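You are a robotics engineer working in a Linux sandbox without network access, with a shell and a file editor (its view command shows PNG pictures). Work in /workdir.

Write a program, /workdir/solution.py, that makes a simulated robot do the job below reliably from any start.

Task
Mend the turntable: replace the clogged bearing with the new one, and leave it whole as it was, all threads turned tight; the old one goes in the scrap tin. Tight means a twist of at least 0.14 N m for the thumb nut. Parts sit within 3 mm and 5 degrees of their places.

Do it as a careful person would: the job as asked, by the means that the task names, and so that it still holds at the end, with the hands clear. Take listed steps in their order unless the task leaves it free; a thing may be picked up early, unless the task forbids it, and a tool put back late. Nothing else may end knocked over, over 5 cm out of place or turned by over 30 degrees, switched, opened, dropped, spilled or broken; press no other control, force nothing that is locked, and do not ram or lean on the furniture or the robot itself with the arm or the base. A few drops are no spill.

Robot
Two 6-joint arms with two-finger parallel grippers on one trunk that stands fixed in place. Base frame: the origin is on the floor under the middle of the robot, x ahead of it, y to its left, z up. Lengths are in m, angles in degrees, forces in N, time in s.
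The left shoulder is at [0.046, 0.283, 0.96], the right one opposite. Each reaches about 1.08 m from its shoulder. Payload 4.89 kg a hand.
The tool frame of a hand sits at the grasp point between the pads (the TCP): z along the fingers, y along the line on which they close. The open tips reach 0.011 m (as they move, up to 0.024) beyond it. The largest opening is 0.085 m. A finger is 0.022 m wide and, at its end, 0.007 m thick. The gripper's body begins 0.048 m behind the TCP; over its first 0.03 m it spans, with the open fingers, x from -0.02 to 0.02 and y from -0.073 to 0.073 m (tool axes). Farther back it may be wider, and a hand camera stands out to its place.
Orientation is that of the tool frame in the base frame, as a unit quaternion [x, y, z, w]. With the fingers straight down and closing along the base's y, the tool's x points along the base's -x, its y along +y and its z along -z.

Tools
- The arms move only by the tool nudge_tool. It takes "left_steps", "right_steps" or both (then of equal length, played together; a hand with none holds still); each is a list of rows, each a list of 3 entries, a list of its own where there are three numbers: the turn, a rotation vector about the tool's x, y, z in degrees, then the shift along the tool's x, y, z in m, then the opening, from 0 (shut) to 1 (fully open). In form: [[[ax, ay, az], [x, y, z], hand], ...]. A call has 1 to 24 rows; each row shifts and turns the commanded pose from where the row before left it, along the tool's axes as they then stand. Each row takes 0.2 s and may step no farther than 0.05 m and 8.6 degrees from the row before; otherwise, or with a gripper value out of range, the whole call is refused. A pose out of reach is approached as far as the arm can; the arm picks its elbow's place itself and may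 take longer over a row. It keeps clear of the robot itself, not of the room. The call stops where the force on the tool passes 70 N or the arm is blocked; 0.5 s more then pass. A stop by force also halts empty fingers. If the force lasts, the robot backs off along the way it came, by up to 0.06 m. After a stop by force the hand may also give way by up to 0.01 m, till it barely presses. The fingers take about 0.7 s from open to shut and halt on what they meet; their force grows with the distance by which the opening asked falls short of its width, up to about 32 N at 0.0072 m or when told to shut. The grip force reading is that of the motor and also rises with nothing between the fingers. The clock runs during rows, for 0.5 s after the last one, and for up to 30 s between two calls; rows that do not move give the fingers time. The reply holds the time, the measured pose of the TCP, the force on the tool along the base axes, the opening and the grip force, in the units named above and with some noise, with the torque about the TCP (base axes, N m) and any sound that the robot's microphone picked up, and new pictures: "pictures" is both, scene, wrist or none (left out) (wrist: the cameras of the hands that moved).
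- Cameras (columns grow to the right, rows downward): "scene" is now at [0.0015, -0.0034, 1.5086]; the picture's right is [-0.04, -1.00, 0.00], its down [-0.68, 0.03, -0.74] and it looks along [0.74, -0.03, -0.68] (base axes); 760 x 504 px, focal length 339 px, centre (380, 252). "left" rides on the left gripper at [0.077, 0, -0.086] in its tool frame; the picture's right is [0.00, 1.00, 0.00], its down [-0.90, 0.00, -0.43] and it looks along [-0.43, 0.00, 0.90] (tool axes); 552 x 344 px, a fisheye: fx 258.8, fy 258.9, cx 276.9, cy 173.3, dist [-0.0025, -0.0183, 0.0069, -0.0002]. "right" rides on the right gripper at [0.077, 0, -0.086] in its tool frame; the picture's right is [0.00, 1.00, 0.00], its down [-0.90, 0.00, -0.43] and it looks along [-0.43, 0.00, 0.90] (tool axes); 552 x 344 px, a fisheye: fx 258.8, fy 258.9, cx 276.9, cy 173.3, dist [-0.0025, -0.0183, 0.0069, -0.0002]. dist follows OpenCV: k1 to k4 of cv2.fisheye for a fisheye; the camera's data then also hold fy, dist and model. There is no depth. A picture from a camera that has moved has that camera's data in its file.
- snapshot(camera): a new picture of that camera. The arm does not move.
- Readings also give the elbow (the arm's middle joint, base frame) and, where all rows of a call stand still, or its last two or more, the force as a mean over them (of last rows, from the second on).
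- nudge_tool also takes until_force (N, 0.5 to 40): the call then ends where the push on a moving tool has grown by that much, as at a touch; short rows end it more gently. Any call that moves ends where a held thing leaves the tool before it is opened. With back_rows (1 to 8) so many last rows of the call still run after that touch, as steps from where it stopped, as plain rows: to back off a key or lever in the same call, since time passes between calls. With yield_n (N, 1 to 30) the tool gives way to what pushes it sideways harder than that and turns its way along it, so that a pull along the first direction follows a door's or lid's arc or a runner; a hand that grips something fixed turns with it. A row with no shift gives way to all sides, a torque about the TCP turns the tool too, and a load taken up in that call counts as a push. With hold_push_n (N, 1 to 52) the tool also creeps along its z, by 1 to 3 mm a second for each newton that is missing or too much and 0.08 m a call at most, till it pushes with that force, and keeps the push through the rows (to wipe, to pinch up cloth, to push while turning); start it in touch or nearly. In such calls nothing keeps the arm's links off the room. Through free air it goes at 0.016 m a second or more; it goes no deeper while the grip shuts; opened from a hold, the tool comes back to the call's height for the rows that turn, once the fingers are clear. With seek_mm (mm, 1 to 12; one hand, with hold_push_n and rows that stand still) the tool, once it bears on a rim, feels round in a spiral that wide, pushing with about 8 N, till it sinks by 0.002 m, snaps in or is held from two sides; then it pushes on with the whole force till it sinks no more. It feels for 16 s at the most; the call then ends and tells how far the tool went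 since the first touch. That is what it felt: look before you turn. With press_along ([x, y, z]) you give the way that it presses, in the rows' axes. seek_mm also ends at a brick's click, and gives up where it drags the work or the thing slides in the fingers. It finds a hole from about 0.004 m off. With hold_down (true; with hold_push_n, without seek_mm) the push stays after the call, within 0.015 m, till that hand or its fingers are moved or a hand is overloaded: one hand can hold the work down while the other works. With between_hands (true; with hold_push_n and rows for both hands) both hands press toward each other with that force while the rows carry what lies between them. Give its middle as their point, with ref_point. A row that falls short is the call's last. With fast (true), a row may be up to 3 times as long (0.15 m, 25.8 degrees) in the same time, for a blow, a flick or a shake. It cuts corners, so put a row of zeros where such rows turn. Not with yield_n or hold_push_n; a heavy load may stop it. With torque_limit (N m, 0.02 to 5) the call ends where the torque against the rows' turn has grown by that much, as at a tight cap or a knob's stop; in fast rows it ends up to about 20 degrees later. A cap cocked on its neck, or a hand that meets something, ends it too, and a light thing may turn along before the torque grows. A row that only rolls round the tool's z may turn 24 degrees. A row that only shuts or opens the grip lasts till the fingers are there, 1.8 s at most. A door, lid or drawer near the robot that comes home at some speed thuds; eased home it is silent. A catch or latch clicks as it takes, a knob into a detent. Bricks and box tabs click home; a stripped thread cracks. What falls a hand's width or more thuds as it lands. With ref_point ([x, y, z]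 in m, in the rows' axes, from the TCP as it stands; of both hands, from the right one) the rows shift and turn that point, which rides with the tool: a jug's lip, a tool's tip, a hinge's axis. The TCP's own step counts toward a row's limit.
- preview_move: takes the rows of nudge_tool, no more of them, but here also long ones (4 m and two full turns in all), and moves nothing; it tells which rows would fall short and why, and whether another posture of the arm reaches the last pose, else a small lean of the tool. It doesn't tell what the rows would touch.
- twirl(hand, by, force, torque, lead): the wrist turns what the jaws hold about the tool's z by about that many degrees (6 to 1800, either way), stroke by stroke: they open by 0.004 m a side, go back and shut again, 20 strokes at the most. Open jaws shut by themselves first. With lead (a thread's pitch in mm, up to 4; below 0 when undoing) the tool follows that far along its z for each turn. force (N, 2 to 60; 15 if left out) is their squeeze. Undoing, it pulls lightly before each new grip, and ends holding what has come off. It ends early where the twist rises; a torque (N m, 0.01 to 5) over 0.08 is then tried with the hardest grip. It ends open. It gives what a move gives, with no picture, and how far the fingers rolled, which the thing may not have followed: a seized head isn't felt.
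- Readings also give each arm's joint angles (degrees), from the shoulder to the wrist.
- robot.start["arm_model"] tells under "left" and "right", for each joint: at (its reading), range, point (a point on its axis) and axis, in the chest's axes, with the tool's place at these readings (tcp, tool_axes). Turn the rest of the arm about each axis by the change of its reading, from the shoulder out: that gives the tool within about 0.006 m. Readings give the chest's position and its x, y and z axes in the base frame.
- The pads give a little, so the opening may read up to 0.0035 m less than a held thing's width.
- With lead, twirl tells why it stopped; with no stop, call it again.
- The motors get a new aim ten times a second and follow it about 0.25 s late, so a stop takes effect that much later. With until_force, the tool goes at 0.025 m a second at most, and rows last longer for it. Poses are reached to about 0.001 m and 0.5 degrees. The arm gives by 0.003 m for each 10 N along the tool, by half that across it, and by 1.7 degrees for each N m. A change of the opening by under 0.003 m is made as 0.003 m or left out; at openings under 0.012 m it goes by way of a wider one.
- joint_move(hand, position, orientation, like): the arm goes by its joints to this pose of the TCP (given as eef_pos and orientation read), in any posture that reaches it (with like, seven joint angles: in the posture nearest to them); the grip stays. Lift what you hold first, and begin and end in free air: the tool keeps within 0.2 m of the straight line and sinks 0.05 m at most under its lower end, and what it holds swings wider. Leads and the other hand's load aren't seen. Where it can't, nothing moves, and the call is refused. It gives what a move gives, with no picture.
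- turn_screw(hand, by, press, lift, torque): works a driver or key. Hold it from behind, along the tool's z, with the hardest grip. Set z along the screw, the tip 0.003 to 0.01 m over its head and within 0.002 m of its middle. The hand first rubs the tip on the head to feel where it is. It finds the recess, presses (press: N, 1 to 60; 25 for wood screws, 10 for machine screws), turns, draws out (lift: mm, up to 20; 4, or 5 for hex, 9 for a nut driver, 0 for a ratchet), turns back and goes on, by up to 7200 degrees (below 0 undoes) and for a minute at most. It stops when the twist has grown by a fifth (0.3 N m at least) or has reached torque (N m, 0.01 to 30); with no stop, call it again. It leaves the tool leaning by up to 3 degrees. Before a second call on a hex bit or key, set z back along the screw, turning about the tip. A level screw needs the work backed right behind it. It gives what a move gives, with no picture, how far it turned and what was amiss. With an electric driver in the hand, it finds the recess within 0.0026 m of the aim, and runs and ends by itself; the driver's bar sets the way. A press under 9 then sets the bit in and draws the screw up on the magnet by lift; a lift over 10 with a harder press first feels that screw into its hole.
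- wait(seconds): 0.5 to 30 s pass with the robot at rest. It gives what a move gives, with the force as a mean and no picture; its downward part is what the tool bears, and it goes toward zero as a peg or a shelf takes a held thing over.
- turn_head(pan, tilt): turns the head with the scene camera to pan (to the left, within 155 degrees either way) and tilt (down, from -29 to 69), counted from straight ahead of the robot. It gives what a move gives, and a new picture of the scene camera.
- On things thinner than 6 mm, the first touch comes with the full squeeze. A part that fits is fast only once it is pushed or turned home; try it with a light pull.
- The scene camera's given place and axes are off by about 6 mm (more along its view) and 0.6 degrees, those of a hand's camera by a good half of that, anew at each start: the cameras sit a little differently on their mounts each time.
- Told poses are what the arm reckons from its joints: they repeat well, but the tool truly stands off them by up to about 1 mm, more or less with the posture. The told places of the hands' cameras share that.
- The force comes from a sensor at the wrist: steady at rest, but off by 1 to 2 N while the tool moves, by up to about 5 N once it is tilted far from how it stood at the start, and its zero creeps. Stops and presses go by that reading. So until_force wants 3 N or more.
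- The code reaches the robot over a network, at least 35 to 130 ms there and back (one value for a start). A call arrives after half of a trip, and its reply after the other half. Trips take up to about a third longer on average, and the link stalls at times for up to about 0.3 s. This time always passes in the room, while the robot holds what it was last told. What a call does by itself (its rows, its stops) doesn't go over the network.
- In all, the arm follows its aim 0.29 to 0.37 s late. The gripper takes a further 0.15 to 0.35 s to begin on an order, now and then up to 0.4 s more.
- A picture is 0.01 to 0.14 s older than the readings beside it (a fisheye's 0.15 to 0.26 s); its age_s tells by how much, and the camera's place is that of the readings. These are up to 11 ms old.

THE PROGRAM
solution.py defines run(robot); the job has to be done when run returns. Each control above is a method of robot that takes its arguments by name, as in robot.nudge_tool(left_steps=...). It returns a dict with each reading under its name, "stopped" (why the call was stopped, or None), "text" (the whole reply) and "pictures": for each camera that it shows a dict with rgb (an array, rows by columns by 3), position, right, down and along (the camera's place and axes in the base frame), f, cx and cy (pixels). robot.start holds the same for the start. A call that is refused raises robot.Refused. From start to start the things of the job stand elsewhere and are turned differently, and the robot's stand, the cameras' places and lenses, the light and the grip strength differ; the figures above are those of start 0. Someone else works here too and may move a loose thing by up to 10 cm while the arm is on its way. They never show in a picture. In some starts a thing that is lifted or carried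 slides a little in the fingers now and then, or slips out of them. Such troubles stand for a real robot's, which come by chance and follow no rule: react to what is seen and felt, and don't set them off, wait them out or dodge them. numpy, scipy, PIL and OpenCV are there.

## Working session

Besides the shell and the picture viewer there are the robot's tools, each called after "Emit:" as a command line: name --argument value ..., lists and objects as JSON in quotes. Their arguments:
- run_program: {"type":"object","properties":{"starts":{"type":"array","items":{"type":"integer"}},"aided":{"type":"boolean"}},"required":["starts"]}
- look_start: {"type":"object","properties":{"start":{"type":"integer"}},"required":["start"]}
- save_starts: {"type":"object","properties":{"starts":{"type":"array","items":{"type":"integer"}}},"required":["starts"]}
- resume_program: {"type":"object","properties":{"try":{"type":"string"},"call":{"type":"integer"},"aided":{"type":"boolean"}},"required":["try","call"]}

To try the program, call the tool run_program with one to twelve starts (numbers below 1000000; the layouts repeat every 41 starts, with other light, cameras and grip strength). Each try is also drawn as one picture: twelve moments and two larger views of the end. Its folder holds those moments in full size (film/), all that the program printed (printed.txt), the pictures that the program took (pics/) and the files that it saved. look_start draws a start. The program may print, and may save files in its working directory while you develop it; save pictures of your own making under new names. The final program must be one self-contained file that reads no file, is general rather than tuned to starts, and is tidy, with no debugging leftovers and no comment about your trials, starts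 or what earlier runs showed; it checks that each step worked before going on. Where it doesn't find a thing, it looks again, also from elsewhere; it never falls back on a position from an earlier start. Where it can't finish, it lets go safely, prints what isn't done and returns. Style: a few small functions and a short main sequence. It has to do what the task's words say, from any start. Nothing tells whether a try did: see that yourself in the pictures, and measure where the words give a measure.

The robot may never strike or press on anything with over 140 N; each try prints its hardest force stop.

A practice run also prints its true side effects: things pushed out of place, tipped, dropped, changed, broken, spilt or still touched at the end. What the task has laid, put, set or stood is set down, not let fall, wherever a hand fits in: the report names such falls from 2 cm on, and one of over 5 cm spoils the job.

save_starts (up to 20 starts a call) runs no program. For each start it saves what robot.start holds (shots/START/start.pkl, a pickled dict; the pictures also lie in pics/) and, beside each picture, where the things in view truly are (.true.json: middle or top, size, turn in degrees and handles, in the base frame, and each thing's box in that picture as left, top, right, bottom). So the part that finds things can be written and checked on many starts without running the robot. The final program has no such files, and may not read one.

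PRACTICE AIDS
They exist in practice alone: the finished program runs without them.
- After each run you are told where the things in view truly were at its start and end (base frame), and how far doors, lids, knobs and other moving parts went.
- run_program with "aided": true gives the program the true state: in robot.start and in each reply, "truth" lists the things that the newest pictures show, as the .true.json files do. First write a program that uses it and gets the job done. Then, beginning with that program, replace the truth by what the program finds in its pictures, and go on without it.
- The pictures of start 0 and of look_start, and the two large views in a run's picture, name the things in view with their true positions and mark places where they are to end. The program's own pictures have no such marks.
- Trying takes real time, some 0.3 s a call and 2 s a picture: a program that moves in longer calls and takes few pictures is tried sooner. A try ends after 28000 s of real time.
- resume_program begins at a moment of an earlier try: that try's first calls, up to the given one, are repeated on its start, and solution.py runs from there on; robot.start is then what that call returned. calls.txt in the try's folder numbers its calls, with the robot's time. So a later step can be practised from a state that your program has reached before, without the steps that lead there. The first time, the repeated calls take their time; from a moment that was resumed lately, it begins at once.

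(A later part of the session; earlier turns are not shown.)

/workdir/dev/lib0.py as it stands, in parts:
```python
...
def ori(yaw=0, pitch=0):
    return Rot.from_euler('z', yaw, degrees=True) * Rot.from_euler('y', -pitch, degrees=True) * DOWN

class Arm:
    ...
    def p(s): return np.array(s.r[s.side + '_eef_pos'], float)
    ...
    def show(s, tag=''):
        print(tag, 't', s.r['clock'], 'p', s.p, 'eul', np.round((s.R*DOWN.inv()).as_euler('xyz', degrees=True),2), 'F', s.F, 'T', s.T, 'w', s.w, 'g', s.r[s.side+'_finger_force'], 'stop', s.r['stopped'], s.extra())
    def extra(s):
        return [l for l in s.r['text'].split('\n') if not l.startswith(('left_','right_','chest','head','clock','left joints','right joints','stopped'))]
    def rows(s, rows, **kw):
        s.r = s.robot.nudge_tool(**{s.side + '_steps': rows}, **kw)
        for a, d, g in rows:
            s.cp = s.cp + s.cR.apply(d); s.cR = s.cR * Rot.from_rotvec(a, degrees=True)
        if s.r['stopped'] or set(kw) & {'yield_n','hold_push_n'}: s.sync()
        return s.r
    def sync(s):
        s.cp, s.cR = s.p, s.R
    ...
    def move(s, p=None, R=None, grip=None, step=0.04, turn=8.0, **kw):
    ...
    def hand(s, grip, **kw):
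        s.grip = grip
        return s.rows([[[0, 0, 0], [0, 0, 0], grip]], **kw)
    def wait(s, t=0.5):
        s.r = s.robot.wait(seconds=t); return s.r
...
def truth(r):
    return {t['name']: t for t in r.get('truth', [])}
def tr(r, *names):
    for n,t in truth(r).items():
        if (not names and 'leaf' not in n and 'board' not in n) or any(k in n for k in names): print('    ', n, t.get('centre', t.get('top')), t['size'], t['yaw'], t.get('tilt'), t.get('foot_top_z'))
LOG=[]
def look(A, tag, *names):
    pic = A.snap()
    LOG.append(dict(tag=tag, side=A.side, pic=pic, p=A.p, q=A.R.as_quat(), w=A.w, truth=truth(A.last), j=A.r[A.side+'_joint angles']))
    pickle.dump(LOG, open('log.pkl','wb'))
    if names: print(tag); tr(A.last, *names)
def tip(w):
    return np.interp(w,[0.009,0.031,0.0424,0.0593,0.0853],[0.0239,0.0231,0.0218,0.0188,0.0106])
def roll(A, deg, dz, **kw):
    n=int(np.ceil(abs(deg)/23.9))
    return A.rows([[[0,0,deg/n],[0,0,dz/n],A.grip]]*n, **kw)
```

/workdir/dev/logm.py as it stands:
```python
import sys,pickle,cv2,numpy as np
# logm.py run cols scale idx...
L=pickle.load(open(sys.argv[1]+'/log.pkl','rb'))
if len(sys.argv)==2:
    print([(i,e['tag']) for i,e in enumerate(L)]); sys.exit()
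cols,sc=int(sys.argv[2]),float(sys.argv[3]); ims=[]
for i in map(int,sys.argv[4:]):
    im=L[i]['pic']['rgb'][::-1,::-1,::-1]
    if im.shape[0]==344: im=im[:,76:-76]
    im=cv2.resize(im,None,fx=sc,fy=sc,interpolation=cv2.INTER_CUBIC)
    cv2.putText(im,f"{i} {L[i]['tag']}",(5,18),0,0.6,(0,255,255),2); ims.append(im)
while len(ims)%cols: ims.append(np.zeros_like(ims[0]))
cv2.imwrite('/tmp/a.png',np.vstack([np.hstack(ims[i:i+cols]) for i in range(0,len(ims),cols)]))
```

```bash
cd /workdir; d=$(ls -d runs/* | tail -1); cut -c1-200 $d/printed.txt; python3 dev/logm.py $d 4 1.2 0 1 2 3 4 5 6 7
```

```text
 t 123.6 p [ 0.7552 -0.0907  0.8494] eul [  0.28 -59.74  54.8 ] F [ 0.1 -1.  -0.4] T [ 0.09 -0.01  0.1 ] w 0.0853 g 0.0 stop None []
side
     dust cover [0.815, 0.0, 0.788] [0.052, 0.052, 0.013] -90.0 0 [0.782, 0.795]
     ringed plate [0.815, 0.0, 0.81] [0.14, 0.14, 0.03] -90.0 0 [0.795, 0.825]
before t 124.7 p [ 0.8152 -0.0003  0.8277] eul [ -0.3    0.29 -24.6 ] F [ 0.09 -0.39 -0.04] T [0.05 0.   0.  ] w 0.0395 g 31.9 stop None []
10 t 127.7 p [ 0.8151 -0.0001  0.8374] eul [ -0.41   0.26 -24.6 ] F [ 0.43 -0.45 -5.9 ] T [ 0.05  0.02 -0.01] w 0.0395 g 31.6 stop None []
10
     dust cover [0.815, 0.0, 0.798] [0.052, 0.052, 0.013] -90.0 0 [0.792, 0.805]
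     ringed plate [0.815, 0.0, 0.82] [0.14, 0.14, 0.03] -90.0 0 [0.804, 0.835]
     clogged bearing [0.815, 0.0, 0.796] [0.042, 0.042, 0.012] -90.0 0 [0.79, 0.802]
40 t 130.1 p [ 0.815 -0.     0.868] eul [ -0.41   0.26 -24.6 ] F [ 0.31 -0.62 -4.52] T [ 0.06  0.05 -0.01] w 0.0395 g 31.8 stop None []
40
     dust cover [0.815, 0.0, 0.829] [0.052, 0.052, 0.013] -90.0 0 [0.822, 0.835]
     ringed plate [0.815, 0.0, 0.85] [0.14, 0.14, 0.03] -90.0 0 [0.835, 0.865]
     clogged bearing [0.816, 0.0, 0.786] [0.042, 0.042, 0.012] -90.0 0 [0.78, 0.792]
w t 135.7 p [ 0.8149 -0.      0.8681] eul [ -0.41   0.26 -24.6 ] F [ 0.3  -0.64 -4.53] T [ 0.09  0.   -0.01] w 0.0395 g 32.0 stop None []
wait
     dust cover [0.815, 0.0, 0.829] [0.052, 0.052, 0.013] -90.0 0 [0.822, 0.835]
     ringed plate [0.815, 0.0, 0.85] [0.14, 0.14, 0.03] -90.0 0 [0.835, 0.865]
     clogged bearing [0.816, 0.0, 0.786] [0.042, 0.042, 0.012] -90.0 0 [0.78, 0.792]
w t 146.3 p [ 0.8149 -0.      0.8681] eul [ -0.41   0.26 -24.6 ] F [ 0.35 -0.7  -4.53] T [ 0.15  0.01 -0.01] w 0.0395 g 32.1 stop None []
wait
     dust cover [0.815, 0.0, 0.829] [0.052, 0.052, 0.013] -90.0 0 [0.822, 0.835]
     ringed plate [0.815, 0.0, 0.85] [0.14, 0.14, 0.03] -90.0 0 [0.835, 0.865]
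     clogged bearing [0.816, 0.0, 0.786] [0.042, 0.042, 0.012] -90.0 0 [0.78, 0.792]
w t 166.9 p [ 0.815  -0.      0.8681] eul [ -0.41   0.26 -24.6 ] F [ 0.38 -0.76 -4.5 ] T [ 0.07  0.03 -0.01] w 0.0395 g 31.6 stop None []
wait
     dust cover [0.815, 0.0, 0.829] [0.052, 0.052, 0.013] -90.0 0 [0.822, 0.835]
     ringed plate [0.815, 0.0, 0.85] [0.14, 0.14, 0.03] -90.0 0 [0.835, 0.865]
     clogged bearing [0.816, 0.0, 0.786] [0.042, 0.042, 0.012] -90.0 0 [0.78, 0.792]
rolled
     dust cover [0.815, 0.0, 0.829] [0.052, 0.052, 0.013] -90.0 0 [0.822, 0.835]
     ringed plate [0.815, 0.0, 0.85] [0.14, 0.14, 0.03] -90.0 0 [0.834, 0.866]
     clogged bearing [0.816, 0.0, 0.786] [0.042, 0.042, 0.012] -90.0 0 [0.78, 0.792]
shake t 172.0 p [ 0.8149 -0.      0.8676] eul [ -0.75   0.19 -24.96] F [ 0.7 -0.6 -4.5] T [0.1  0.05 0.  ] w 0.0395 g 32.0 stop None []
shaken
     dust cover [0.814, 0.0, 0.828] [0.052, 0.052, 0.013] -90.0 0 [0.822, 0.835]
     ringed plate [0.814, 0.0, 0.85] [0.14, 0.14, 0.03] -90.0 0 [0.834, 0.865]
     clogged bearing [0.816, 0.0, 0.786] [0.042, 0.042, 0.012] -90.0 0 [0.78, 0.792]
```

View /tmp/a.png

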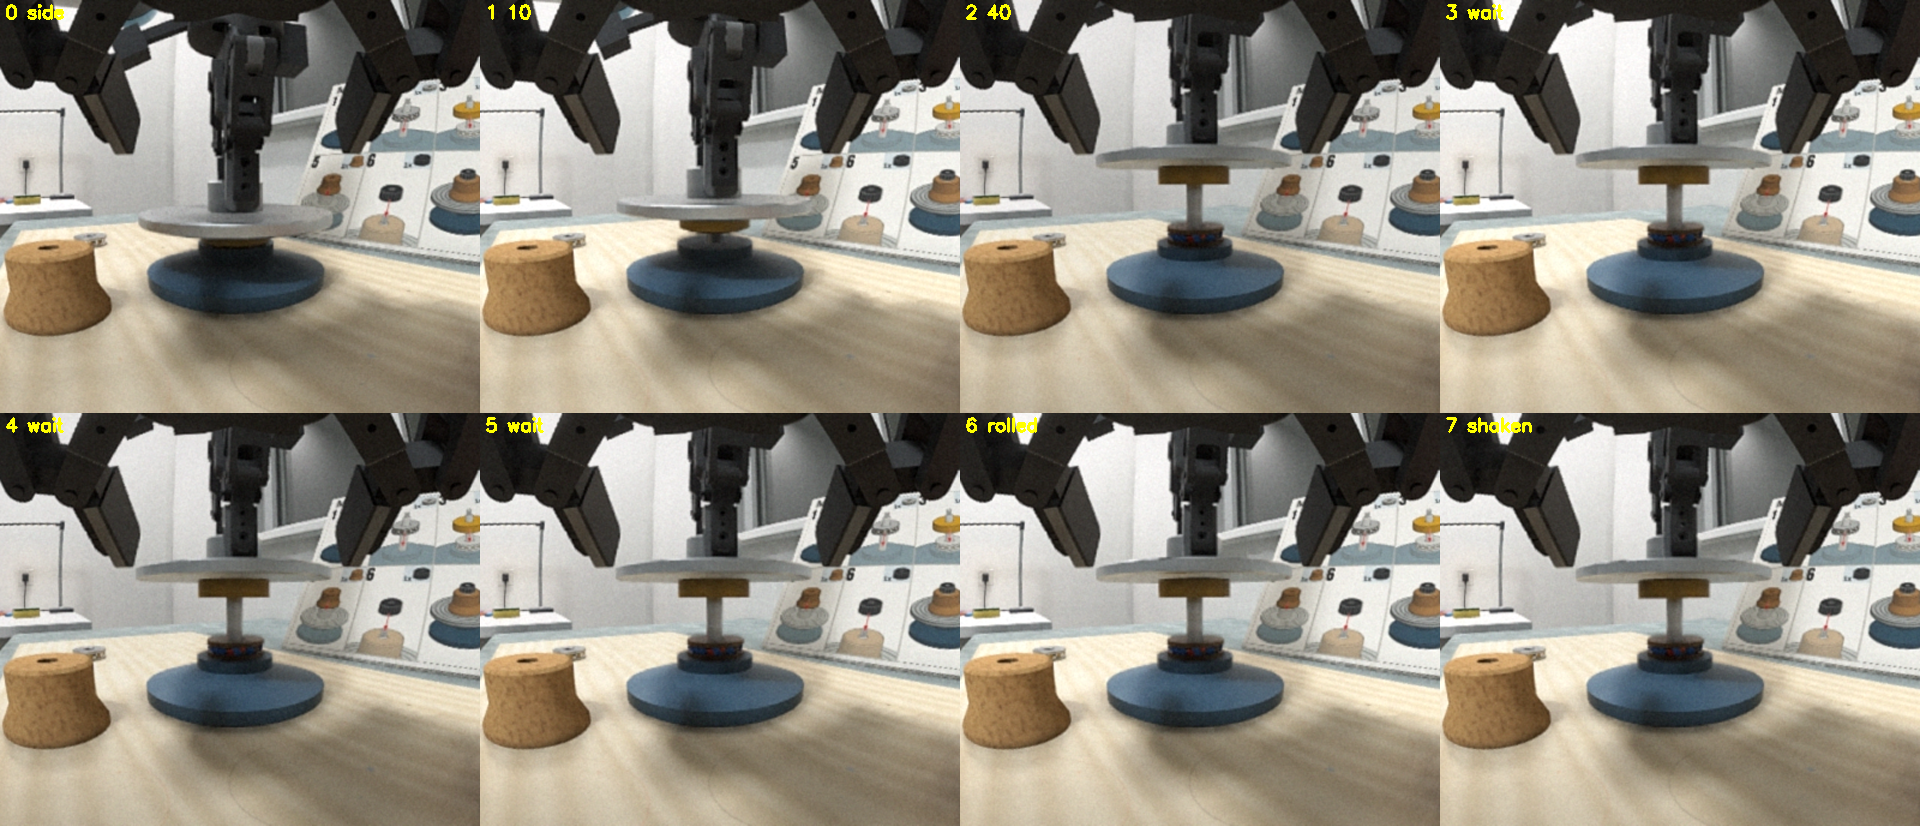

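```bash
cd /workdir; cat dev/lib0.py > solution.py; cat >> solution.py <<'E'
def run(robot):
    c = np.array([0.815,0.0])
    P = lambda dx,dy,z: np.array([c[0]+dx,c[1]+dy,z])
    L = Arm(robot, 'left'); Rr = Arm(robot, 'right'); L.grip=0
    N=('cover','clog')
    Rr.move(P(-0.1,-0.15,0.92), ori(55,60)); Rr.move(P(-0.06,-0.09,0.84))
    def st(dz, n=1):
        L.rows([[[0,0,0],[0,0,-dz/n],0]]*n+[[[0,0,0],[0,0,0],0]]*3)
        print(L.r['clock'], round(L.cp[2]-z0,4), round(L.p[2]-z0,4), L.F, L.extra(), L.r['stopped'])
    z0=L.cp[2]
    st(0)
    for i in range(8): st(0.0005)
    st(0.004,2); look(Rr,'8',*N)
    L.wait(20); st(0); look(Rr,'8w',*N)
    for i in range(8): st(0.004,2)
    look(Rr,'40',*N)
    st(-0.038,10)
    for i in range(7): st(-0.001)
    look(Rr,'pressed',*N)
    st(0.004,2)
    for i in range(8): st(0.0005)
    st(0.006,2); look(Rr,'again',*N)
E
```

```text
(no output)
```

Emit:
resume_program --try "runs/006_start0" --call 78 --aided true

```text
start 0: the program ran to its end; ended at 206 s after 45 calls; force stops 0; side effects: chuck head is still touched; picture: runs/008_start0/film.png
truly, at the start (base frame, m): new bearing middle [0.735, 0.195, 0.756], turned -139.0 degrees; ringed plate middle [0.815, 0.0, 0.81], turned -90.0 degrees; cork chuck middle [0.815, 0.0, 0.822], turned -90.0 degrees; thumb nut middle [0.815, 0.0, 0.851], turned -90.0 degrees; scrap tin top [0.835, -0.24, 0.754], turned -90.0 degrees
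truly, at the end (base frame, m): new bearing middle [0.735, 0.195, 0.756], turned -139.0 degrees; dust cover middle [0.815, -0.001, 0.797], turned -90.0 degrees; ringed plate middle [0.815, -0.001, 0.819], turned -90.0 degrees; cork chuck middle [0.685, 0.0, 0.769], turned -90.0 degrees; thumb nut middle [0.675, 0.089, 0.757], turned -176.0 degrees; clogged bearing middle [0.816, -0.001, 0.786], turned -90.0 degrees; scrap tin top [0.835, -0.24, 0.754], turned -90.0 degrees; turntable foot middle [0.815, 0.0, 0.802], turned -90.0 degrees; repair ware board middle [0.795, 0.0, 0.745], turned -90.0 degrees; scrap tin middle [0.835, -0.24, 0.762], turned -90.0 degrees; turntable leaflet middle [1.116, -0.047, 0.873], turned -86.0 degrees
.06] [] None
126.6 0.0005 -0.0001 [-0.06 -1.23 -0.04] [] None
129.0 0.001 0.0001 [ 0.15 -0.65 -0.46] [] None
130.5 0.0015 0.0007 [ 0.12 -0.51 -1.94] [] None
132.0 0.002 0.0011 [ 0.11 -0.54 -1.95] [] None
133.5 0.0025 0.0022 [ 0.11 -0.59 -2.77] [] None
135.0 0.003 0.0027 [ 0.15 -0.68 -3.94] [] None
136.5 0.0035 0.0027 [ 0.15 -0.68 -3.91] [] None
138.0 0.004 0.0033 [ 0.11 -0.57 -3.83] [] None
139.7 0.008 0.0072 [ 0.07 -0.77 -4.08] [] None
8
     dust cover [0.816, 0.0, 0.796] [0.052, 0.052, 0.013] -90.0 0 [0.789, 0.802]
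     clogged bearing [0.816, 0.0, 0.786] [0.042, 0.042, 0.012] -90.0 0 [0.78, 0.792]
161.8 0.008 0.0072 [ 0.13 -0.89 -4.07] [] None
8w
     dust cover [0.816, 0.0, 0.796] [0.052, 0.052, 0.013] -90.0 0 [0.789, 0.802]
     clogged bearing [0.816, 0.0, 0.786] [0.042, 0.042, 0.012] -90.0 0 [0.78, 0.792]
163.6 0.012 0.0118 [ 0.34 -1.08 -4.55] [] None
166.2 0.016 0.0164 [ 0.7  -1.04 -4.81] [] None
167.9 0.02 0.0198 [ 0.71 -0.9  -4.44] [] None
169.6 0.024 0.0237 [ 0.75 -0.19 -4.31] [] None
171.3 0.028 0.028 [ 0.3  -0.51 -4.7 ] [] None
172.9 0.032 0.0319 [ 0.33 -0.71 -4.96] [] None
174.6 0.036 0.0361 [ 0.4  -0.45 -4.59] [] None
176.3 0.04 0.0403 [ 0.63 -1.03 -4.3 ] [] None
40
     dust cover [0.816, -0.001, 0.829] [0.052, 0.052, 0.013] -90.0 0 [0.822, 0.835]
     clogged bearing [0.816, 0.0, 0.786] [0.042, 0.042, 0.012] -90.0 0 [0.78, 0.792]
179.7 0.002 0.0023 [ 0.47 -0.66 -4.33] [] None
181.2 0.001 0.0007 [ 0.57 -0.83 -4.12] [] None
182.7 0.0 0.0002 [ 0.62 -0.89 -4.13] [] None
184.2 -0.001 -0.0001 [ 0.25 -0.67 -1.78] [] None
185.6 -0.002 -0.0001 [ 0.31 -0.66  1.65] [] None
187.1 -0.003 -0.0001 [ 0.56 -0.8   2.46] [] None
188.6 -0.004 -0.0001 [ 0.21 -0.55  4.23] [] None
190.1 -0.005 -0.0001 [-0.19 -0.37  6.  ] [] None
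pressed
     dust cover [0.815, -0.001, 0.788] [0.052, 0.052, 0.013] -90.0 0 [0.782, 0.795]
191.9 -0.001 -0.0001 [ 0.83 -0.8   0.42] [] None
193.3 -0.0005 -0.0001 [ 0.76 -0.84 -2.43] [] None
194.8 0.0 -0.0001 [ 0.47 -0.78 -2.97] [] None
196.3 0.0005 0.0006 [ 0.7  -0.91 -4.07] [] None
197.8 0.001 0.0006 [ 0.66 -0.94 -4.08] [] None
199.3 0.0015 0.0013 [ 0.69 -0.9  -4.1 ] [] None
200.8 0.002 0.0019 [ 0.5  -0.87 -4.19] [] None
202.3 0.0025 0.0025 [ 0.58 -0.8  -4.17] [] None
203.8 0.003 0.0025 [ 0.57 -0.78 -4.2 ] [] None
205.5 0.009 0.009 [ 0.87 -0.66 -4.36] [] None
again
     dust cover [0.815, -0.001, 0.797] [0.052, 0.052, 0.013] -90.0 0 [0.791, 0.804]
     clogged bearing [0.816, -0.001, 0.786] [0.042, 0.042, 0.012] -90.0 0 [0.78, 0.792]
```

```bash
cd /workdir; d=$(ls -d runs/* | tail -1); cut -c1-200 $d/printed.txt | head -32
```

```text
125.1 0.0 -0.0001 [-0.07 -1.21 -0.06] [] None
126.6 0.0005 -0.0001 [-0.06 -1.23 -0.04] [] None
129.0 0.001 0.0001 [ 0.15 -0.65 -0.46] [] None
130.5 0.0015 0.0007 [ 0.12 -0.51 -1.94] [] None
132.0 0.002 0.0011 [ 0.11 -0.54 -1.95] [] None
133.5 0.0025 0.0022 [ 0.11 -0.59 -2.77] [] None
135.0 0.003 0.0027 [ 0.15 -0.68 -3.94] [] None
136.5 0.0035 0.0027 [ 0.15 -0.68 -3.91] [] None
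138.0 0.004 0.0033 [ 0.11 -0.57 -3.83] [] None
139.7 0.008 0.0072 [ 0.07 -0.77 -4.08] [] None
8
     dust cover [0.816, 0.0, 0.796] [0.052, 0.052, 0.013] -90.0 0 [0.789, 0.802]
     clogged bearing [0.816, 0.0, 0.786] [0.042, 0.042, 0.012] -90.0 0 [0.78, 0.792]
161.8 0.008 0.0072 [ 0.13 -0.89 -4.07] [] None
8w
     dust cover [0.816, 0.0, 0.796] [0.052, 0.052, 0.013] -90.0 0 [0.789, 0.802]
     clogged bearing [0.816, 0.0, 0.786] [0.042, 0.042, 0.012] -90.0 0 [0.78, 0.792]
163.6 0.012 0.0118 [ 0.34 -1.08 -4.55] [] None
166.2 0.016 0.0164 [ 0.7  -1.04 -4.81] [] None
167.9 0.02 0.0198 [ 0.71 -0.9  -4.44] [] None
169.6 0.024 0.0237 [ 0.75 -0.19 -4.31] [] None
171.3 0.028 0.028 [ 0.3  -0.51 -4.7 ] [] None
172.9 0.032 0.0319 [ 0.33 -0.71 -4.96] [] None
174.6 0.036 0.0361 [ 0.4  -0.45 -4.59] [] None
176.3 0.04 0.0403 [ 0.63 -1.03 -4.3 ] [] None
40
     dust cover [0.816, -0.001, 0.829] [0.052, 0.052, 0.013] -90.0 0 [0.822, 0.835]
     clogged bearing [0.816, 0.0, 0.786] [0.042, 0.042, 0.012] -90.0 0 [0.78, 0.792]
179.7 0.002 0.0023 [ 0.47 -0.66 -4.33] [] None
181.2 0.001 0.0007 [ 0.57 -0.83 -4.12] [] None
182.7 0.0 0.0002 [ 0.62 -0.89 -4.13] [] None
184.2 -0.001 -0.0001 [ 0.25 -0.67 -1.78] [] None
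```

```bash
cd /workdir; cat dev/lib0.py > solution.py; cat >> solution.py <<'E'
def run(robot):
    c = np.array([0.815,0.0])
    P = lambda dx,dy,z: np.array([c[0]+dx,c[1]+dy,z])
    L = Arm(robot, 'left'); Rr = Arm(robot, 'right'); L.grip=0
    N=('cover','clog','plate')
    Rr.move(P(-0.13,-0.27,0.92), ori(65,60)); Rr.move(P(-0.13,-0.24,0.83))
    L.move(P(0,0,0.828+0.006), step=0.0003); L.wait(); L.show('6'); look(Rr,'6',*N)
    L.move(P(0,0,0.915), step=0.015); L.wait(); L.show('up'); look(Rr,'up',*N)
    L.move(P(-0.105,-0.135,0.915)); L.move(P(-0.105,-0.135,0.802)); L.move(P(-0.105,-0.135,0.79), step=0.002, until_force=5); L.show('down')
    L.hand(0.7); L.wait(5); L.hand(0); z=L.cp[2]
    def lift(tag):
        L.move([*L.cp[:2],z+0.004], step=0.0003); L.move([*L.cp[:2],z+0.012]); L.wait(); L.show(tag); look(Rr,tag,*N)
        L.move([*L.cp[:2],z], step=0.003)
    lift('relift')
    L.move([*L.cp[:2],z-0.004]); roll(L,40,0); L.show('twist'); roll(L,-40,0); lift('twisted')
    L.move([*L.cp[:2],z-0.006]); L.move(L.cp+[0,0.01,0],step=0.003); L.show('slide'); L.move(L.cp-[0,0.01,0],step=0.003); lift('slid')
E
```

```text
(no output)
```

Emit:
resume_program --try "runs/006_start0" --call 78 --aided true

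```text
start 0: the program ran to its end; ended at 183 s after 37 calls; force stops 0; side effects: chuck head is still touched; picture: runs/009_start0/film.png
truly, at the start (base frame, m): new bearing middle [0.735, 0.195, 0.756], turned -139.0 degrees; ringed plate middle [0.815, 0.0, 0.81], turned -90.0 degrees; cork chuck middle [0.815, 0.0, 0.822], turned -90.0 degrees; thumb nut middle [0.815, 0.0, 0.851], turned -90.0 degrees; scrap tin top [0.835, -0.24, 0.754], turned -90.0 degrees
truly, at the end (base frame, m): new bearing middle [0.735, 0.195, 0.756], turned -139.0 degrees; dust cover middle [0.709, -0.136, 0.757], turned -90.0 degrees; ringed plate middle [0.71, -0.136, 0.779], turned -90.0 degrees; cork chuck middle [0.685, 0.0, 0.769], turned -90.0 degrees; thumb nut middle [0.675, 0.089, 0.757], turned -176.0 degrees; clogged bearing middle [0.816, 0.0, 0.786], turned -90.0 degrees; scrap tin top [0.835, -0.24, 0.754], turned -90.0 degrees; scrap tin middle [0.835, -0.24, 0.762], turned -90.0 degrees; repair ware board middle [0.795, 0.0, 0.745], turned -90.0 degrees; turntable foot middle [0.815, 0.0, 0.802], turned -90.0 degrees; turntable leaflet middle [1.116, -0.047, 0.873], turned -86.0 degrees
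25] eul [ -0.41   0.26 -24.6 ] F [ 0.37 -0.5  -4.95] T [0.1  0.06 0.  ] w 0.0395 g 31.6 stop None []
6
     dust cover [0.815, 0.0, 0.793] [0.052, 0.052, 0.013] -90.0 0 [0.787, 0.8]
     ringed plate [0.815, 0.0, 0.815] [0.14, 0.14, 0.03] -90.0 0 [0.8, 0.83]
     clogged bearing [0.816, 0.0, 0.786] [0.042, 0.042, 0.012] -90.0 0 [0.78, 0.792]
up t 132.7 p [ 0.8157 -0.0004  0.9151] eul [ -0.41   0.26 -24.6 ] F [-0.03 -0.81 -4.69] T [ 0.08 -0.03  0.  ] w 0.0395 g 31.7 stop None []
up
     dust cover [0.815, -0.001, 0.876] [0.052, 0.052, 0.013] -90.0 0 [0.869, 0.882]
     ringed plate [0.815, -0.001, 0.897] [0.14, 0.14, 0.03] -90.0 0 [0.882, 0.912]
     clogged bearing [0.816, 0.0, 0.786] [0.042, 0.042, 0.012] -90.0 0 [0.78, 0.792]
down t 137.7 p [ 0.7101 -0.1354  0.7957] eul [ -0.3    0.29 -24.6 ] F [ 0.5 -0.6 -2.8] T [0.13 0.03 0.  ] w 0.0395 g 31.9 stop stopped in row 6 (left hand): the force on the tool changed by as much as was asked; the commanded pose now lies on the row's line, as far along as the tool got []
relift t 151.8 p [ 0.7101 -0.1352  0.8081] eul [ -0.3    0.29 -24.6 ] F [ 0.36 -0.34 -4.6 ] T [ 0.08  0.03 -0.01] w 0.0395 g 32.1 stop None []
relift
     dust cover [0.71, -0.135, 0.769] [0.052, 0.052, 0.013] -90.0 0 [0.762, 0.775]
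     ringed plate [0.71, -0.135, 0.79] [0.14, 0.14, 0.03] -90.0 0 [0.775, 0.805]
     clogged bearing [0.816, 0.0, 0.786] [0.042, 0.042, 0.012] -90.0 0 [0.78, 0.792]
twist t 155.6 p [ 0.7098 -0.1359  0.7956] eul [ -0.45  -0.15 -64.42] F [ 0.7 -0.5  2.8] T [0.15 0.16 0.05] w 0.0395 g 31.5 stop None []
twisted t 165.4 p [ 0.7099 -0.1356  0.8081] eul [ -0.55   0.35 -24.6 ] F [ 0.67 -0.45 -4.32] T [0.08 0.06 0.  ] w 0.0395 g 31.9 stop None []
twisted
     dust cover [0.709, -0.136, 0.769] [0.052, 0.052, 0.013] -90.0 0 [0.762, 0.775]
     ringed plate [0.709, -0.136, 0.79] [0.14, 0.14, 0.03] -90.0 0 [0.775, 0.806]
     clogged bearing [0.816, 0.0, 0.786] [0.042, 0.042, 0.012] -90.0 0 [0.78, 0.792]
slide t 169.5 p [ 0.7102 -0.127   0.7957] eul [ -0.47   0.01 -24.71] F [ 0.6 -2.9  4.2] T [ 0.15 -0.01 -0.02] w 0.0395 g 31.9 stop None []
slid t 181.1 p [ 0.7096 -0.1353  0.8076] eul [ -0.57   0.46 -24.6 ] F [ 0.83 -0.81 -4.63] T [ 0.09  0.16 -0.01] w 0.0395 g 31.7 stop None []
slid
     dust cover [0.709, -0.136, 0.769] [0.052, 0.052, 0.013] -90.0 0 [0.762, 0.775]
     ringed plate [0.709, -0.135, 0.79] [0.14, 0.14, 0.03] -90.0 0 [0.774, 0.805]
     clogged bearing [0.816, 0.0, 0.786] [0.042, 0.042, 0.012] -90.0 0 [0.78, 0.792]
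```

```bash
cd /workdir; d=$(ls -d runs/* | tail -1); cut -c1-150 $d/printed.txt | head -22
```

```text
6 t 129.8 p [ 0.8156 -0.0004  0.8325] eul [ -0.41   0.26 -24.6 ] F [ 0.37 -0.5  -4.95] T [0.1  0.06 0.  ] w 0.0395 g 31.6 stop None []
6
     dust cover [0.815, 0.0, 0.793] [0.052, 0.052, 0.013] -90.0 0 [0.787, 0.8]
     ringed plate [0.815, 0.0, 0.815] [0.14, 0.14, 0.03] -90.0 0 [0.8, 0.83]
     clogged bearing [0.816, 0.0, 0.786] [0.042, 0.042, 0.012] -90.0 0 [0.78, 0.792]
up t 132.7 p [ 0.8157 -0.0004  0.9151] eul [ -0.41   0.26 -24.6 ] F [-0.03 -0.81 -4.69] T [ 0.08 -0.03  0.  ] w 0.0395 g 31.7 stop None []
up
     dust cover [0.815, -0.001, 0.876] [0.052, 0.052, 0.013] -90.0 0 [0.869, 0.882]
     ringed plate [0.815, -0.001, 0.897] [0.14, 0.14, 0.03] -90.0 0 [0.882, 0.912]
     clogged bearing [0.816, 0.0, 0.786] [0.042, 0.042, 0.012] -90.0 0 [0.78, 0.792]
down t 137.7 p [ 0.7101 -0.1354  0.7957] eul [ -0.3    0.29 -24.6 ] F [ 0.5 -0.6 -2.8] T [0.13 0.03 0.  ] w 0.0395 g 31.9 stop stopped in row 6 (left 
relift t 151.8 p [ 0.7101 -0.1352  0.8081] eul [ -0.3    0.29 -24.6 ] F [ 0.36 -0.34 -4.6 ] T [ 0.08  0.03 -0.01] w 0.0395 g 32.1 stop None []
relift
     dust cover [0.71, -0.135, 0.769] [0.052, 0.052, 0.013] -90.0 0 [0.762, 0.775]
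     ringed plate [0.71, -0.135, 0.79] [0.14, 0.14, 0.03] -90.0 0 [0.775, 0.805]
     clogged bearing [0.816, 0.0, 0.786] [0.042, 0.042, 0.012] -90.0 0 [0.78, 0.792]
twist t 155.6 p [ 0.7098 -0.1359  0.7956] eul [ -0.45  -0.15 -64.42] F [ 0.7 -0.5  2.8] T [0.15 0.16 0.05] w 0.0395 g 31.5 stop None []
twisted t 165.4 p [ 0.7099 -0.1356  0.8081] eul [ -0.55   0.35 -24.6 ] F [ 0.67 -0.45 -4.32] T [0.08 0.06 0.  ] w 0.0395 g 31.9 stop None []
twisted
     dust cover [0.709, -0.136, 0.769] [0.052, 0.052, 0.013] -90.0 0 [0.762, 0.775]
     ringed plate [0.709, -0.136, 0.79] [0.14, 0.14, 0.03] -90.0 0 [0.775, 0.806]
     clogged bearing [0.816, 0.0, 0.786] [0.042, 0.042, 0.012] -90.0 0 [0.78, 0.792]
```

```bash
cd /workdir; ls; cat dev/lib0.py > solution.py; cat > dev/aided1.py <<'E'
import sys
PARTS = {'thumb nut':(0.032,0.014,0.094,0.003),'cork chuck':(0.056,0.039,0.053,0.018),'ringed plate':(0.040,0.030,0.045,0.011),
         'dust cover':(0.052,0.013,0.032,0.005),'clogged bearing':(0.042,0.012,0.030,0.0057),'new bearing':(0.042,0.012,0.030,0.0057)}
Z0=0.75
class Slip(Exception): pass
def run(robot):
    sys.stdout=open('out.txt','w',buffering=1)
    try: job(robot)
    except Slip:
        print('SLIP')
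        for s in ('left','right'):
            A=ARMS[s]; A.wait(2); look(A,'slip',''); 
        A=ARMS['left']; A.move([*A.cp[:2],0.92],grip=1); look(A,'slip','')
ARMS={}
def job(robot):
    K = truth(robot.start); c = np.array(K['thumb nut']['centre'][:2])
    P = lambda dx,dy,z: np.array([c[0]+dx,c[1]+dy,z])
    L = Arm(robot, 'left'); Rr = Arm(robot, 'right'); ARMS.update(left=L,right=Rr)
    def see(A,tag,*n):
        look(A,tag,*n); K.update(truth(A.last)); return truth(A.last)
    def chk(A,tag):
        A.show(tag)
        if A.w<0.02 or 'left the' in str(A.r['stopped']): raise Slip
    def carry(A,tag,*a,**k):
        A.move(*a,**k)
        if A.r['stopped'] or A.w<0.02: chk(A,tag)
    def pick(A,name,high):
        w,h,seat,t=PARTS[name]; g=min(1,(w+0.022)/0.085)
        for k in range(3):
            xy=K[name]['centre'][:2]; z=K[name]['foot_top_z'][0]+t+tip(w)
            A.move([*A.cp[:2],max(A.cp[2],high)],grip=g); A.move([*xy,A.cp[2]]); A.move([*xy,max(z+0.045, 0.885 if z>0.8 else 0)])
            see(A,'hover '+name,name)
            if np.hypot(*(np.array(K[name]['centre'][:2])-xy))>0.002: print('MOVED',name); continue
            A.move([*xy,z],step=0.015); see(A,'around '+name)
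            if np.hypot(*(np.array(K[name]['centre'][:2])-xy))>0.002: print('MOVED LATE',name); continue
            break
        A.hand(0); chk(A,'grip '+name)
        return z-K[name]['foot_top_z'][0]
    def put(A,name,xy,hang,zs=Z0):
        carry(A,'over',[*xy,A.cp[2]]); carry(A,'down',[*xy,zs+hang+(0.02 if 'plate' in name else 0.005)])
        A.move([*xy,zs+hang-0.004], step=0.003, until_force=4); chk(A,'put '+name)
        A.hand(min(1,(PARTS[name][0]+0.016)/0.085)); A.move(A.cp+[0,0,0.045]); see(A,'parked '+name,name)
    def off(name,xy):
        hang=pick(L,name,0.89)
        L.move(L.cp+[0,0,0.006],step=0.0003); chk(L,'slow'); see(Rr,'side '+name,'plate','cover','clog')
        carry(L,'lift',P(0,0,Z0+0.104+0.006+hang+(0.015 if 'plate' in name else 0.002)),step=0.012); see(Rr,'side up '+name,'plate','cover','clog'); see(L,'held '+name)
        put(L,name,xy,hang)
    def on(name):
        w,h,seat,t=PARTS[name]
        hang=pick(L,name,0.85)
        carry(L,'lift',L.cp+[0,0,0.012],step=0.004); see(L,'held '+name,name)
        top=Z0+0.104+0.006+hang+(0.013 if 'plate' in name else 0)
        carry(L,'up',[*L.cp[:2],top]); f=np.array(K['turntable foot']['centre'][:2])
        carry(L,'over',[*f,top]); L.wait(); see(L,'above '+name,name,'foot'); see(Rr,'side above '+name); chk(L,'above')
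        if 'nut' in name: return
        L.move([*f,Z0+seat+hang-0.003],step=0.004,until_force=5); chk(L,'seat %.4f'%(Z0+seat+hang))
        L.hand(min(1,(w+0.016)/0.085)); L.move([*f,0.89]); see(L,'on '+name,name,'foot')
    Rr.move(P(-0.16,-0.16,1.0), ori(25,0)); see(Rr,'over'); Rr.move(P(-0.14,-0.27,0.92), ori(65,60)); Rr.move(P(-0.13,-0.26,0.85))
    L.move(P(-0.12,0.12,1.0), ori(-20,0)); see(L,'over')
    L.move(P(-0.04,0.02,0.95), ori(-20,20)); see(L,'cal')
    L.move(P(0,0,0.90), ori(-20,0)); see(L,'cal')
    j=L.r['left_joint angles'][6]
    roll(L,j-160,0); see(L,'cal'); roll(L,107,0); see(L,'cal'); roll(L,213,0); see(L,'cal')
    L.move(P(0,0,0.870), grip=0.5)
    for k in range(9):
        L.hand(0); roll(L,-320,-0.00111); chk(L,'turned')
        if k>=5:
            p0=L.cp.copy()
            L.move(p0+[0,0,0.005], step=0.001, until_force=4); L.show('pull')
            if not L.r['stopped']: break
            L.move(p0)
        L.hand(0.5); roll(L,320,0)
    carry(L,'up',P(0,0,0.888)); roll(L,160-j,0); chk(L,'back'); L.move(None, ori(-20,0)); see(L,'held nut','nut')
    put(L,'thumb nut',P(-0.14,0.09,0)[:2],0.027)
    off('cork chuck',P(-0.13,0,0)[:2])
    off('ringed plate',P(-0.105,-0.135,0)[:2])
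    L.move([*L.cp[:2],0.89]); L.move(P(0,0,0.89)); s=see(L,'stack','')
    stuck=K['ringed plate']['foot_top_z'][0]>0.755
    if not stuck: off('dust cover',P(0.03,0.115,0)[:2] if K['new bearing']['centre'][1]-c[1]>0.2 else P(-0.14,0.17,0)[:2])
    L.move([*L.cp[:2],0.89]); L.move(P(0,0,0.89)); s=see(L,'stack','')
    if 'clogged bearing' not in s or s['clogged bearing']['centre'][2]<0.78: print('BEARING GONE'); return
    off('clogged bearing',P(0.02,-0.118,0)[:2] if c[1]>0.02 and c[0]<0.84 else P(-0.01,0.11,0)[:2])
    L.move([*L.cp[:2],0.89]); L.move(P(0,0,0.89)); see(L,'bare')
    on('new bearing')
    if not stuck: on('dust cover')
    on('ringed plate'); on('cork chuck'); on('thumb nut')
    roll(L,-(160-j),0); chk(L,'wound')
    L.move(L.cp-[0,0,0.012],step=0.002,until_force=3); chk(L,'on stud'); see(Rr,'side nut','nut')
    L.move(L.cp-[0,0,0.001])
    for k in range(10):
        if k: L.hand(0.5); roll(L,-(j7+160) if False else -back,0); L.hand(0)
        a=L.r['left_joint angles'][6]
        roll(L,320,0.00111,torque_limit=0.2); L.show('screw'); back=a-L.r['left_joint angles'][6]; print('   turned',back)
        stop=L.r['stopped']
        see(Rr,'side nut','nut','foot')
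        if stop: break
    L.wait(); L.show('end'); L.hand(0.5); L.wait(); L.show('open')
    L.r=robot.twirl(hand='left',by=30,torque=0.2); L.show('twirl'); L.sync(); L.grip=0.6
    L.move(P(0,0,0.92)); see(L,'final','')
E
cat dev/aided1.py >> solution.py
```

```text
dev
pics
runs
shots
solution.py
start0
tools_list.py
```

Emit:
run_program --starts '[2,3,4,5,6,7,8,9]' --aided true

```text
start 2: the program ran to its end; ended at 357 s after 229 calls; force stops 0; side effects: none; picture: runs/010_start2/film.png
truly, at the start (base frame, m): new bearing middle [0.824, 0.232, 0.756], turned -21.0 degrees; ringed plate middle [0.865, 0.05, 0.81], turned -90.0 degrees; cork chuck middle [0.865, 0.05, 0.822], turned -90.0 degrees; thumb nut middle [0.865, 0.05, 0.851], turned -90.0 degrees; scrap tin top [0.885, -0.19, 0.754], turned -90.0 degrees
truly, at the end (base frame, m): dust cover middle [0.865, 0.05, 0.788], turned -90.0 degrees; ringed plate middle [0.865, 0.05, 0.81], turned -90.0 degrees; cork chuck middle [0.865, 0.05, 0.822], turned -90.0 degrees; thumb nut middle [0.865, 0.05, 0.851], turned -16.0 degrees; clogged bearing middle [0.855, 0.16, 0.756], turned -89.0 degrees; scrap tin top [0.885, -0.19, 0.754], turned -90.0 degrees; turntable foot middle [0.865, 0.05, 0.802], turned -90.0 degrees; repair ware board middle [0.845, 0.05, 0.745], turned -90.0 degrees; scrap tin middle [0.885, -0.19, 0.762], turned -90.0 degrees; turntable leaflet middle [1.149, 0.054, 0.873], turned -83.0 degrees

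start 3: the program ran to its end; ended at 336 s after 229 calls; force stops 0; side effects: none; picture: runs/010_start3/film.png
truly, at the start (base frame, m): new bearing middle [0.77, 0.266, 0.756], turned 122.0 degrees; ringed plate middle [0.815, 0.0, 0.81], turned -90.0 degrees; cork chuck middle [0.815, 0.0, 0.822], turned -90.0 degrees; thumb nut middle [0.815, 0.0, 0.851], turned -90.0 degrees; scrap tin top [0.835, -0.24, 0.754], turned -90.0 degrees; turntable foot middle [0.815, 0.0, 0.802], turned -90.0 degrees; repair ware board middle [0.795, 0.0, 0.745], turned -90.0 degrees
truly, at the end (base frame, m): dust cover middle [0.815, -0.001, 0.788], turned -90.0 degrees; ringed plate middle [0.815, 0.0, 0.81], turned -90.0 degrees; cork chuck middle [0.815, 0.0, 0.822], turned -91.0 degrees; thumb nut middle [0.815, 0.0, 0.851], turned -7.0 degrees; clogged bearing middle [0.806, 0.11, 0.756], turned -91.0 degrees; scrap tin top [0.835, -0.24, 0.754], turned -90.0 degrees; turntable foot middle [0.815, 0.0, 0.802], turned -90.0 degrees; repair ware board middle [0.795, 0.0, 0.745], turned -90.0 degrees; scrap tin middle [0.835, -0.24, 0.762], turned -90.0 degrees; turntable leaflet middle [1.121, -0.021, 0.873], turned -92.0 degrees

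start 4: the program ran to its end; ended at 229 s after 153 calls; force stops 0; side effects: none; picture: runs/010_start4/film.png
truly, at the start (base frame, m): new bearing middle [0.818, 0.231, 0.756], turned 142.0 degrees; ringed plate middle [0.815, 0.0, 0.81], turned -90.0 degrees; cork chuck middle [0.815, 0.0, 0.822], turned -90.0 degrees; thumb nut middle [0.815, 0.0, 0.851], turned -90.0 degrees; scrap tin top [0.835, -0.24, 0.754], turned -90.0 degrees; repair ware board middle [0.795, 0.0, 0.745], turned -90.0 degrees; turntable foot middle [0.815, 0.0, 0.802], turned -90.0 degrees; scrap tin middle [0.835, -0.24, 0.762], turned -90.0 degrees
truly, at the end (base frame, m): new bearing middle [0.815, 0.231, 0.756], turned 145.0 degrees; dust cover middle [0.856, 0.106, 0.756], turned -99.0 degrees; ringed plate middle [0.711, -0.135, 0.765], turned -91.0 degrees; cork chuck middle [0.686, -0.001, 0.769], turned -90.0 degrees; thumb nut middle [0.674, 0.088, 0.757], turned -169.0 degrees; clogged bearing middle [0.806, 0.109, 0.756], turned -94.0 degrees; scrap tin top [0.835, -0.24, 0.754], turned -90.0 degrees; scrap tin middle [0.835, -0.24, 0.762], turned -90.0 degrees; turntable foot middle [0.815, 0.0, 0.802], turned -90.0 degrees; repair ware board middle [0.795, 0.0, 0.745], turned -90.0 degrees; turntable leaflet middle [1.081, -0.039, 0.873], turned -89.0 degrees

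start 5: the program ran to its end; ended at 380 s after 265 calls; force stops 0; side effects: none; picture: runs/010_start5/film.png
truly, at the start (base frame, m): new bearing middle [0.741, 0.119, 0.756], turned -53.0 degrees; ringed plate middle [0.815, -0.05, 0.81], turned -90.0 degrees; cork chuck middle [0.815, -0.05, 0.822], turned -90.0 degrees; thumb nut middle [0.815, -0.05, 0.851], turned -90.0 degrees; scrap tin top [0.835, -0.29, 0.754], turned -90.0 degrees; scrap tin middle [0.835, -0.29, 0.762], turned -90.0 degrees
truly, at the end (base frame, m): dust cover middle [0.815, -0.052, 0.788], turned -91.0 degrees; ringed plate middle [0.815, -0.052, 0.81], turned -93.0 degrees; cork chuck middle [0.814, -0.052, 0.822], turned -91.0 degrees; thumb nut middle [0.815, -0.051, 0.851], turned -40.0 degrees; clogged bearing middle [0.805, 0.059, 0.756], turned -90.0 degrees; scrap tin top [0.835, -0.29, 0.754], turned -90.0 degrees; turntable foot middle [0.815, -0.051, 0.802], turned -90.0 degrees; repair ware board middle [0.795, -0.05, 0.745], turned -90.0 degrees; scrap tin middle [0.835, -0.29, 0.762], turned -90.0 degrees; turntable leaflet middle [1.118, -0.054, 0.873], turned -97.0 degrees

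start 6: the program ran to its end; ended at 403 s after 265 calls; force stops 0; side effects: none; picture: runs/010_start6/film.png
truly, at the start (base frame, m): new bearing middle [0.786, 0.283, 0.756], turned -97.0 degrees; ringed plate middle [0.865, 0.05, 0.81], turned -90.0 degrees; cork chuck middle [0.865, 0.05, 0.822], turned -90.0 degrees; thumb nut middle [0.865, 0.05, 0.851], turned -90.0 degrees; scrap tin top [0.885, -0.19, 0.754], turned -90.0 degrees; scrap tin middle [0.885, -0.19, 0.762], turned -90.0 degrees
truly, at the end (base frame, m): dust cover middle [0.864, 0.049, 0.788], turned -98.0 degrees; ringed plate middle [0.864, 0.049, 0.81], turned -91.0 degrees; cork chuck middle [0.864, 0.05, 0.822], turned -91.0 degrees; thumb nut middle [0.864, 0.05, 0.851], turned -67.0 degrees; clogged bearing middle [0.856, 0.159, 0.756], turned -94.0 degrees; scrap tin top [0.885, -0.19, 0.754], turned -90.0 degrees; turntable foot middle [0.864, 0.05, 0.802], turned -90.0 degrees; repair ware board middle [0.845, 0.05, 0.745], turned -90.0 degrees; scrap tin middle [0.885, -0.19, 0.762], turned -90.0 degrees; turntable leaflet middle [1.17, 0.074, 0.873], turned -100.0 degrees

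start 7: the program ran to its end; ended at 344 s after 229 calls; force stops 0; side effects: none; picture: runs/010_start7/film.png
truly, at the start (base frame, m): new bearing middle [0.865, 0.31, 0.756], turned -141.0 degrees; ringed plate middle [0.815, 0.05, 0.81], turned -90.0 degrees; cork chuck middle [0.815, 0.05, 0.822], turned -90.0 degrees; thumb nut middle [0.815, 0.05, 0.851], turned -90.0 degrees; scrap tin top [0.835, -0.19, 0.754], turned -90.0 degrees; scrap tin middle [0.835, -0.19, 0.762], turned -90.0 degrees; turntable foot middle [0.815, 0.05, 0.802], turned -90.0 degrees; repair ware board middle [0.795, 0.05, 0.745], turned -90.0 degrees
truly, at the end (base frame, m): dust cover middle [0.815, 0.05, 0.788], turned -90.0 degrees; ringed plate middle [0.815, 0.05, 0.81], turned -90.0 degrees; cork chuck middle [0.815, 0.05, 0.822], turned -91.0 degrees; thumb nut middle [0.815, 0.05, 0.851], turned -6.0 degrees; clogged bearing middle [0.833, -0.062, 0.756], turned -90.0 degrees; scrap tin top [0.835, -0.19, 0.754], turned -90.0 degrees; turntable foot middle [0.815, 0.05, 0.802], turned -90.0 degrees; repair ware board middle [0.795, 0.05, 0.745], turned -90.0 degrees; scrap tin middle [0.835, -0.19, 0.762], turned -90.0 degrees; turntable leaflet middle [1.11, 0.009, 0.873], turned -96.0 degrees

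start 8: the program ran to its end; ended at 331 s after 229 calls; force stops 0; side effects: none; picture: runs/010_start8/film.png
truly, at the start (base frame, m): new bearing middle [0.851, 0.327, 0.756], turned 50.0 degrees; ringed plate middle [0.815, 0.1, 0.81], turned -90.0 degrees; cork chuck middle [0.815, 0.1, 0.822], turned -90.0 degrees; thumb nut middle [0.815, 0.1, 0.851], turned -90.0 degrees; scrap tin top [0.835, -0.14, 0.754], turned -90.0 degrees; scrap tin middle [0.835, -0.14, 0.762], turned -90.0 degrees; turntable foot middle [0.815, 0.1, 0.802], turned -90.0 degrees; repair ware board middle [0.795, 0.1, 0.745], turned -90.0 degrees
truly, at the end (base frame, m): dust cover middle [0.815, 0.1, 0.788], turned -90.0 degrees; ringed plate middle [0.815, 0.1, 0.81], turned -90.0 degrees; cork chuck middle [0.815, 0.1, 0.822], turned -90.0 degrees; thumb nut middle [0.815, 0.1, 0.851], turned -9.0 degrees; clogged bearing middle [0.835, -0.018, 0.756], turned -90.0 degrees; scrap tin top [0.835, -0.14, 0.754], turned -90.0 degrees; turntable foot middle [0.815, 0.1, 0.802], turned -90.0 degrees; repair ware board middle [0.795, 0.1, 0.745], turned -90.0 degrees; scrap tin middle [0.835, -0.14, 0.762], turned -90.0 degrees; turntable leaflet middle [1.101, 0.083, 0.873], turned -86.0 degrees

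start 9: the program ran to its end; ended at 335 s after 234 calls; force stops 0; side effects: none; picture: runs/010_start9/film.png
truly, at the start (base frame, m): new bearing middle [0.885, 0.192, 0.756], turned 76.0 degrees; ringed plate middle [0.815, 0.05, 0.81], turned -90.0 degrees; cork chuck middle [0.815, 0.05, 0.822], turned -90.0 degrees; thumb nut middle [0.815, 0.05, 0.851], turned -90.0 degrees; scrap tin top [0.835, -0.19, 0.754], turned -90.0 degrees; scrap tin middle [0.835, -0.19, 0.762], turned -90.0 degrees; turntable foot middle [0.815, 0.05, 0.802], turned -90.0 degrees; repair ware board middle [0.795, 0.05, 0.745], turned -90.0 degrees
truly, at the end (base frame, m): dust cover middle [0.815, 0.05, 0.788], turned -91.0 degrees; ringed plate middle [0.815, 0.05, 0.81], turned -91.0 degrees; cork chuck middle [0.815, 0.05, 0.822], turned -96.0 degrees; thumb nut middle [0.815, 0.05, 0.851], turned -146.0 degrees; clogged bearing middle [0.834, -0.062, 0.756], turned -91.0 degrees; scrap tin top [0.835, -0.19, 0.754], turned -90.0 degrees; turntable foot middle [0.815, 0.05, 0.802], turned -90.0 degrees; repair ware board middle [0.795, 0.05, 0.745], turned -90.0 degrees; scrap tin middle [0.835, -0.19, 0.762], turned -90.0 degrees; turntable leaflet middle [1.125, 0.06, 0.873], turned -86.0 degrees
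```

```bash
cd /workdir; ls runs | tail -8; for d in runs/*_start[2-9]; do echo $d $(grep -c . $d/out.txt) $(grep "MOVED\|SLIP\|GONE" $d/out.txt); done
```

```text
010_start2
010_start3
010_start4
010_start5
010_start6
010_start7
010_start8
010_start9
runs/010_start2 178
runs/010_start3 178
runs/010_start4 132 SLIP
runs/010_start5 206
runs/010_start6 206
runs/010_start7 178
runs/010_start8 178
runs/010_start9 183
```

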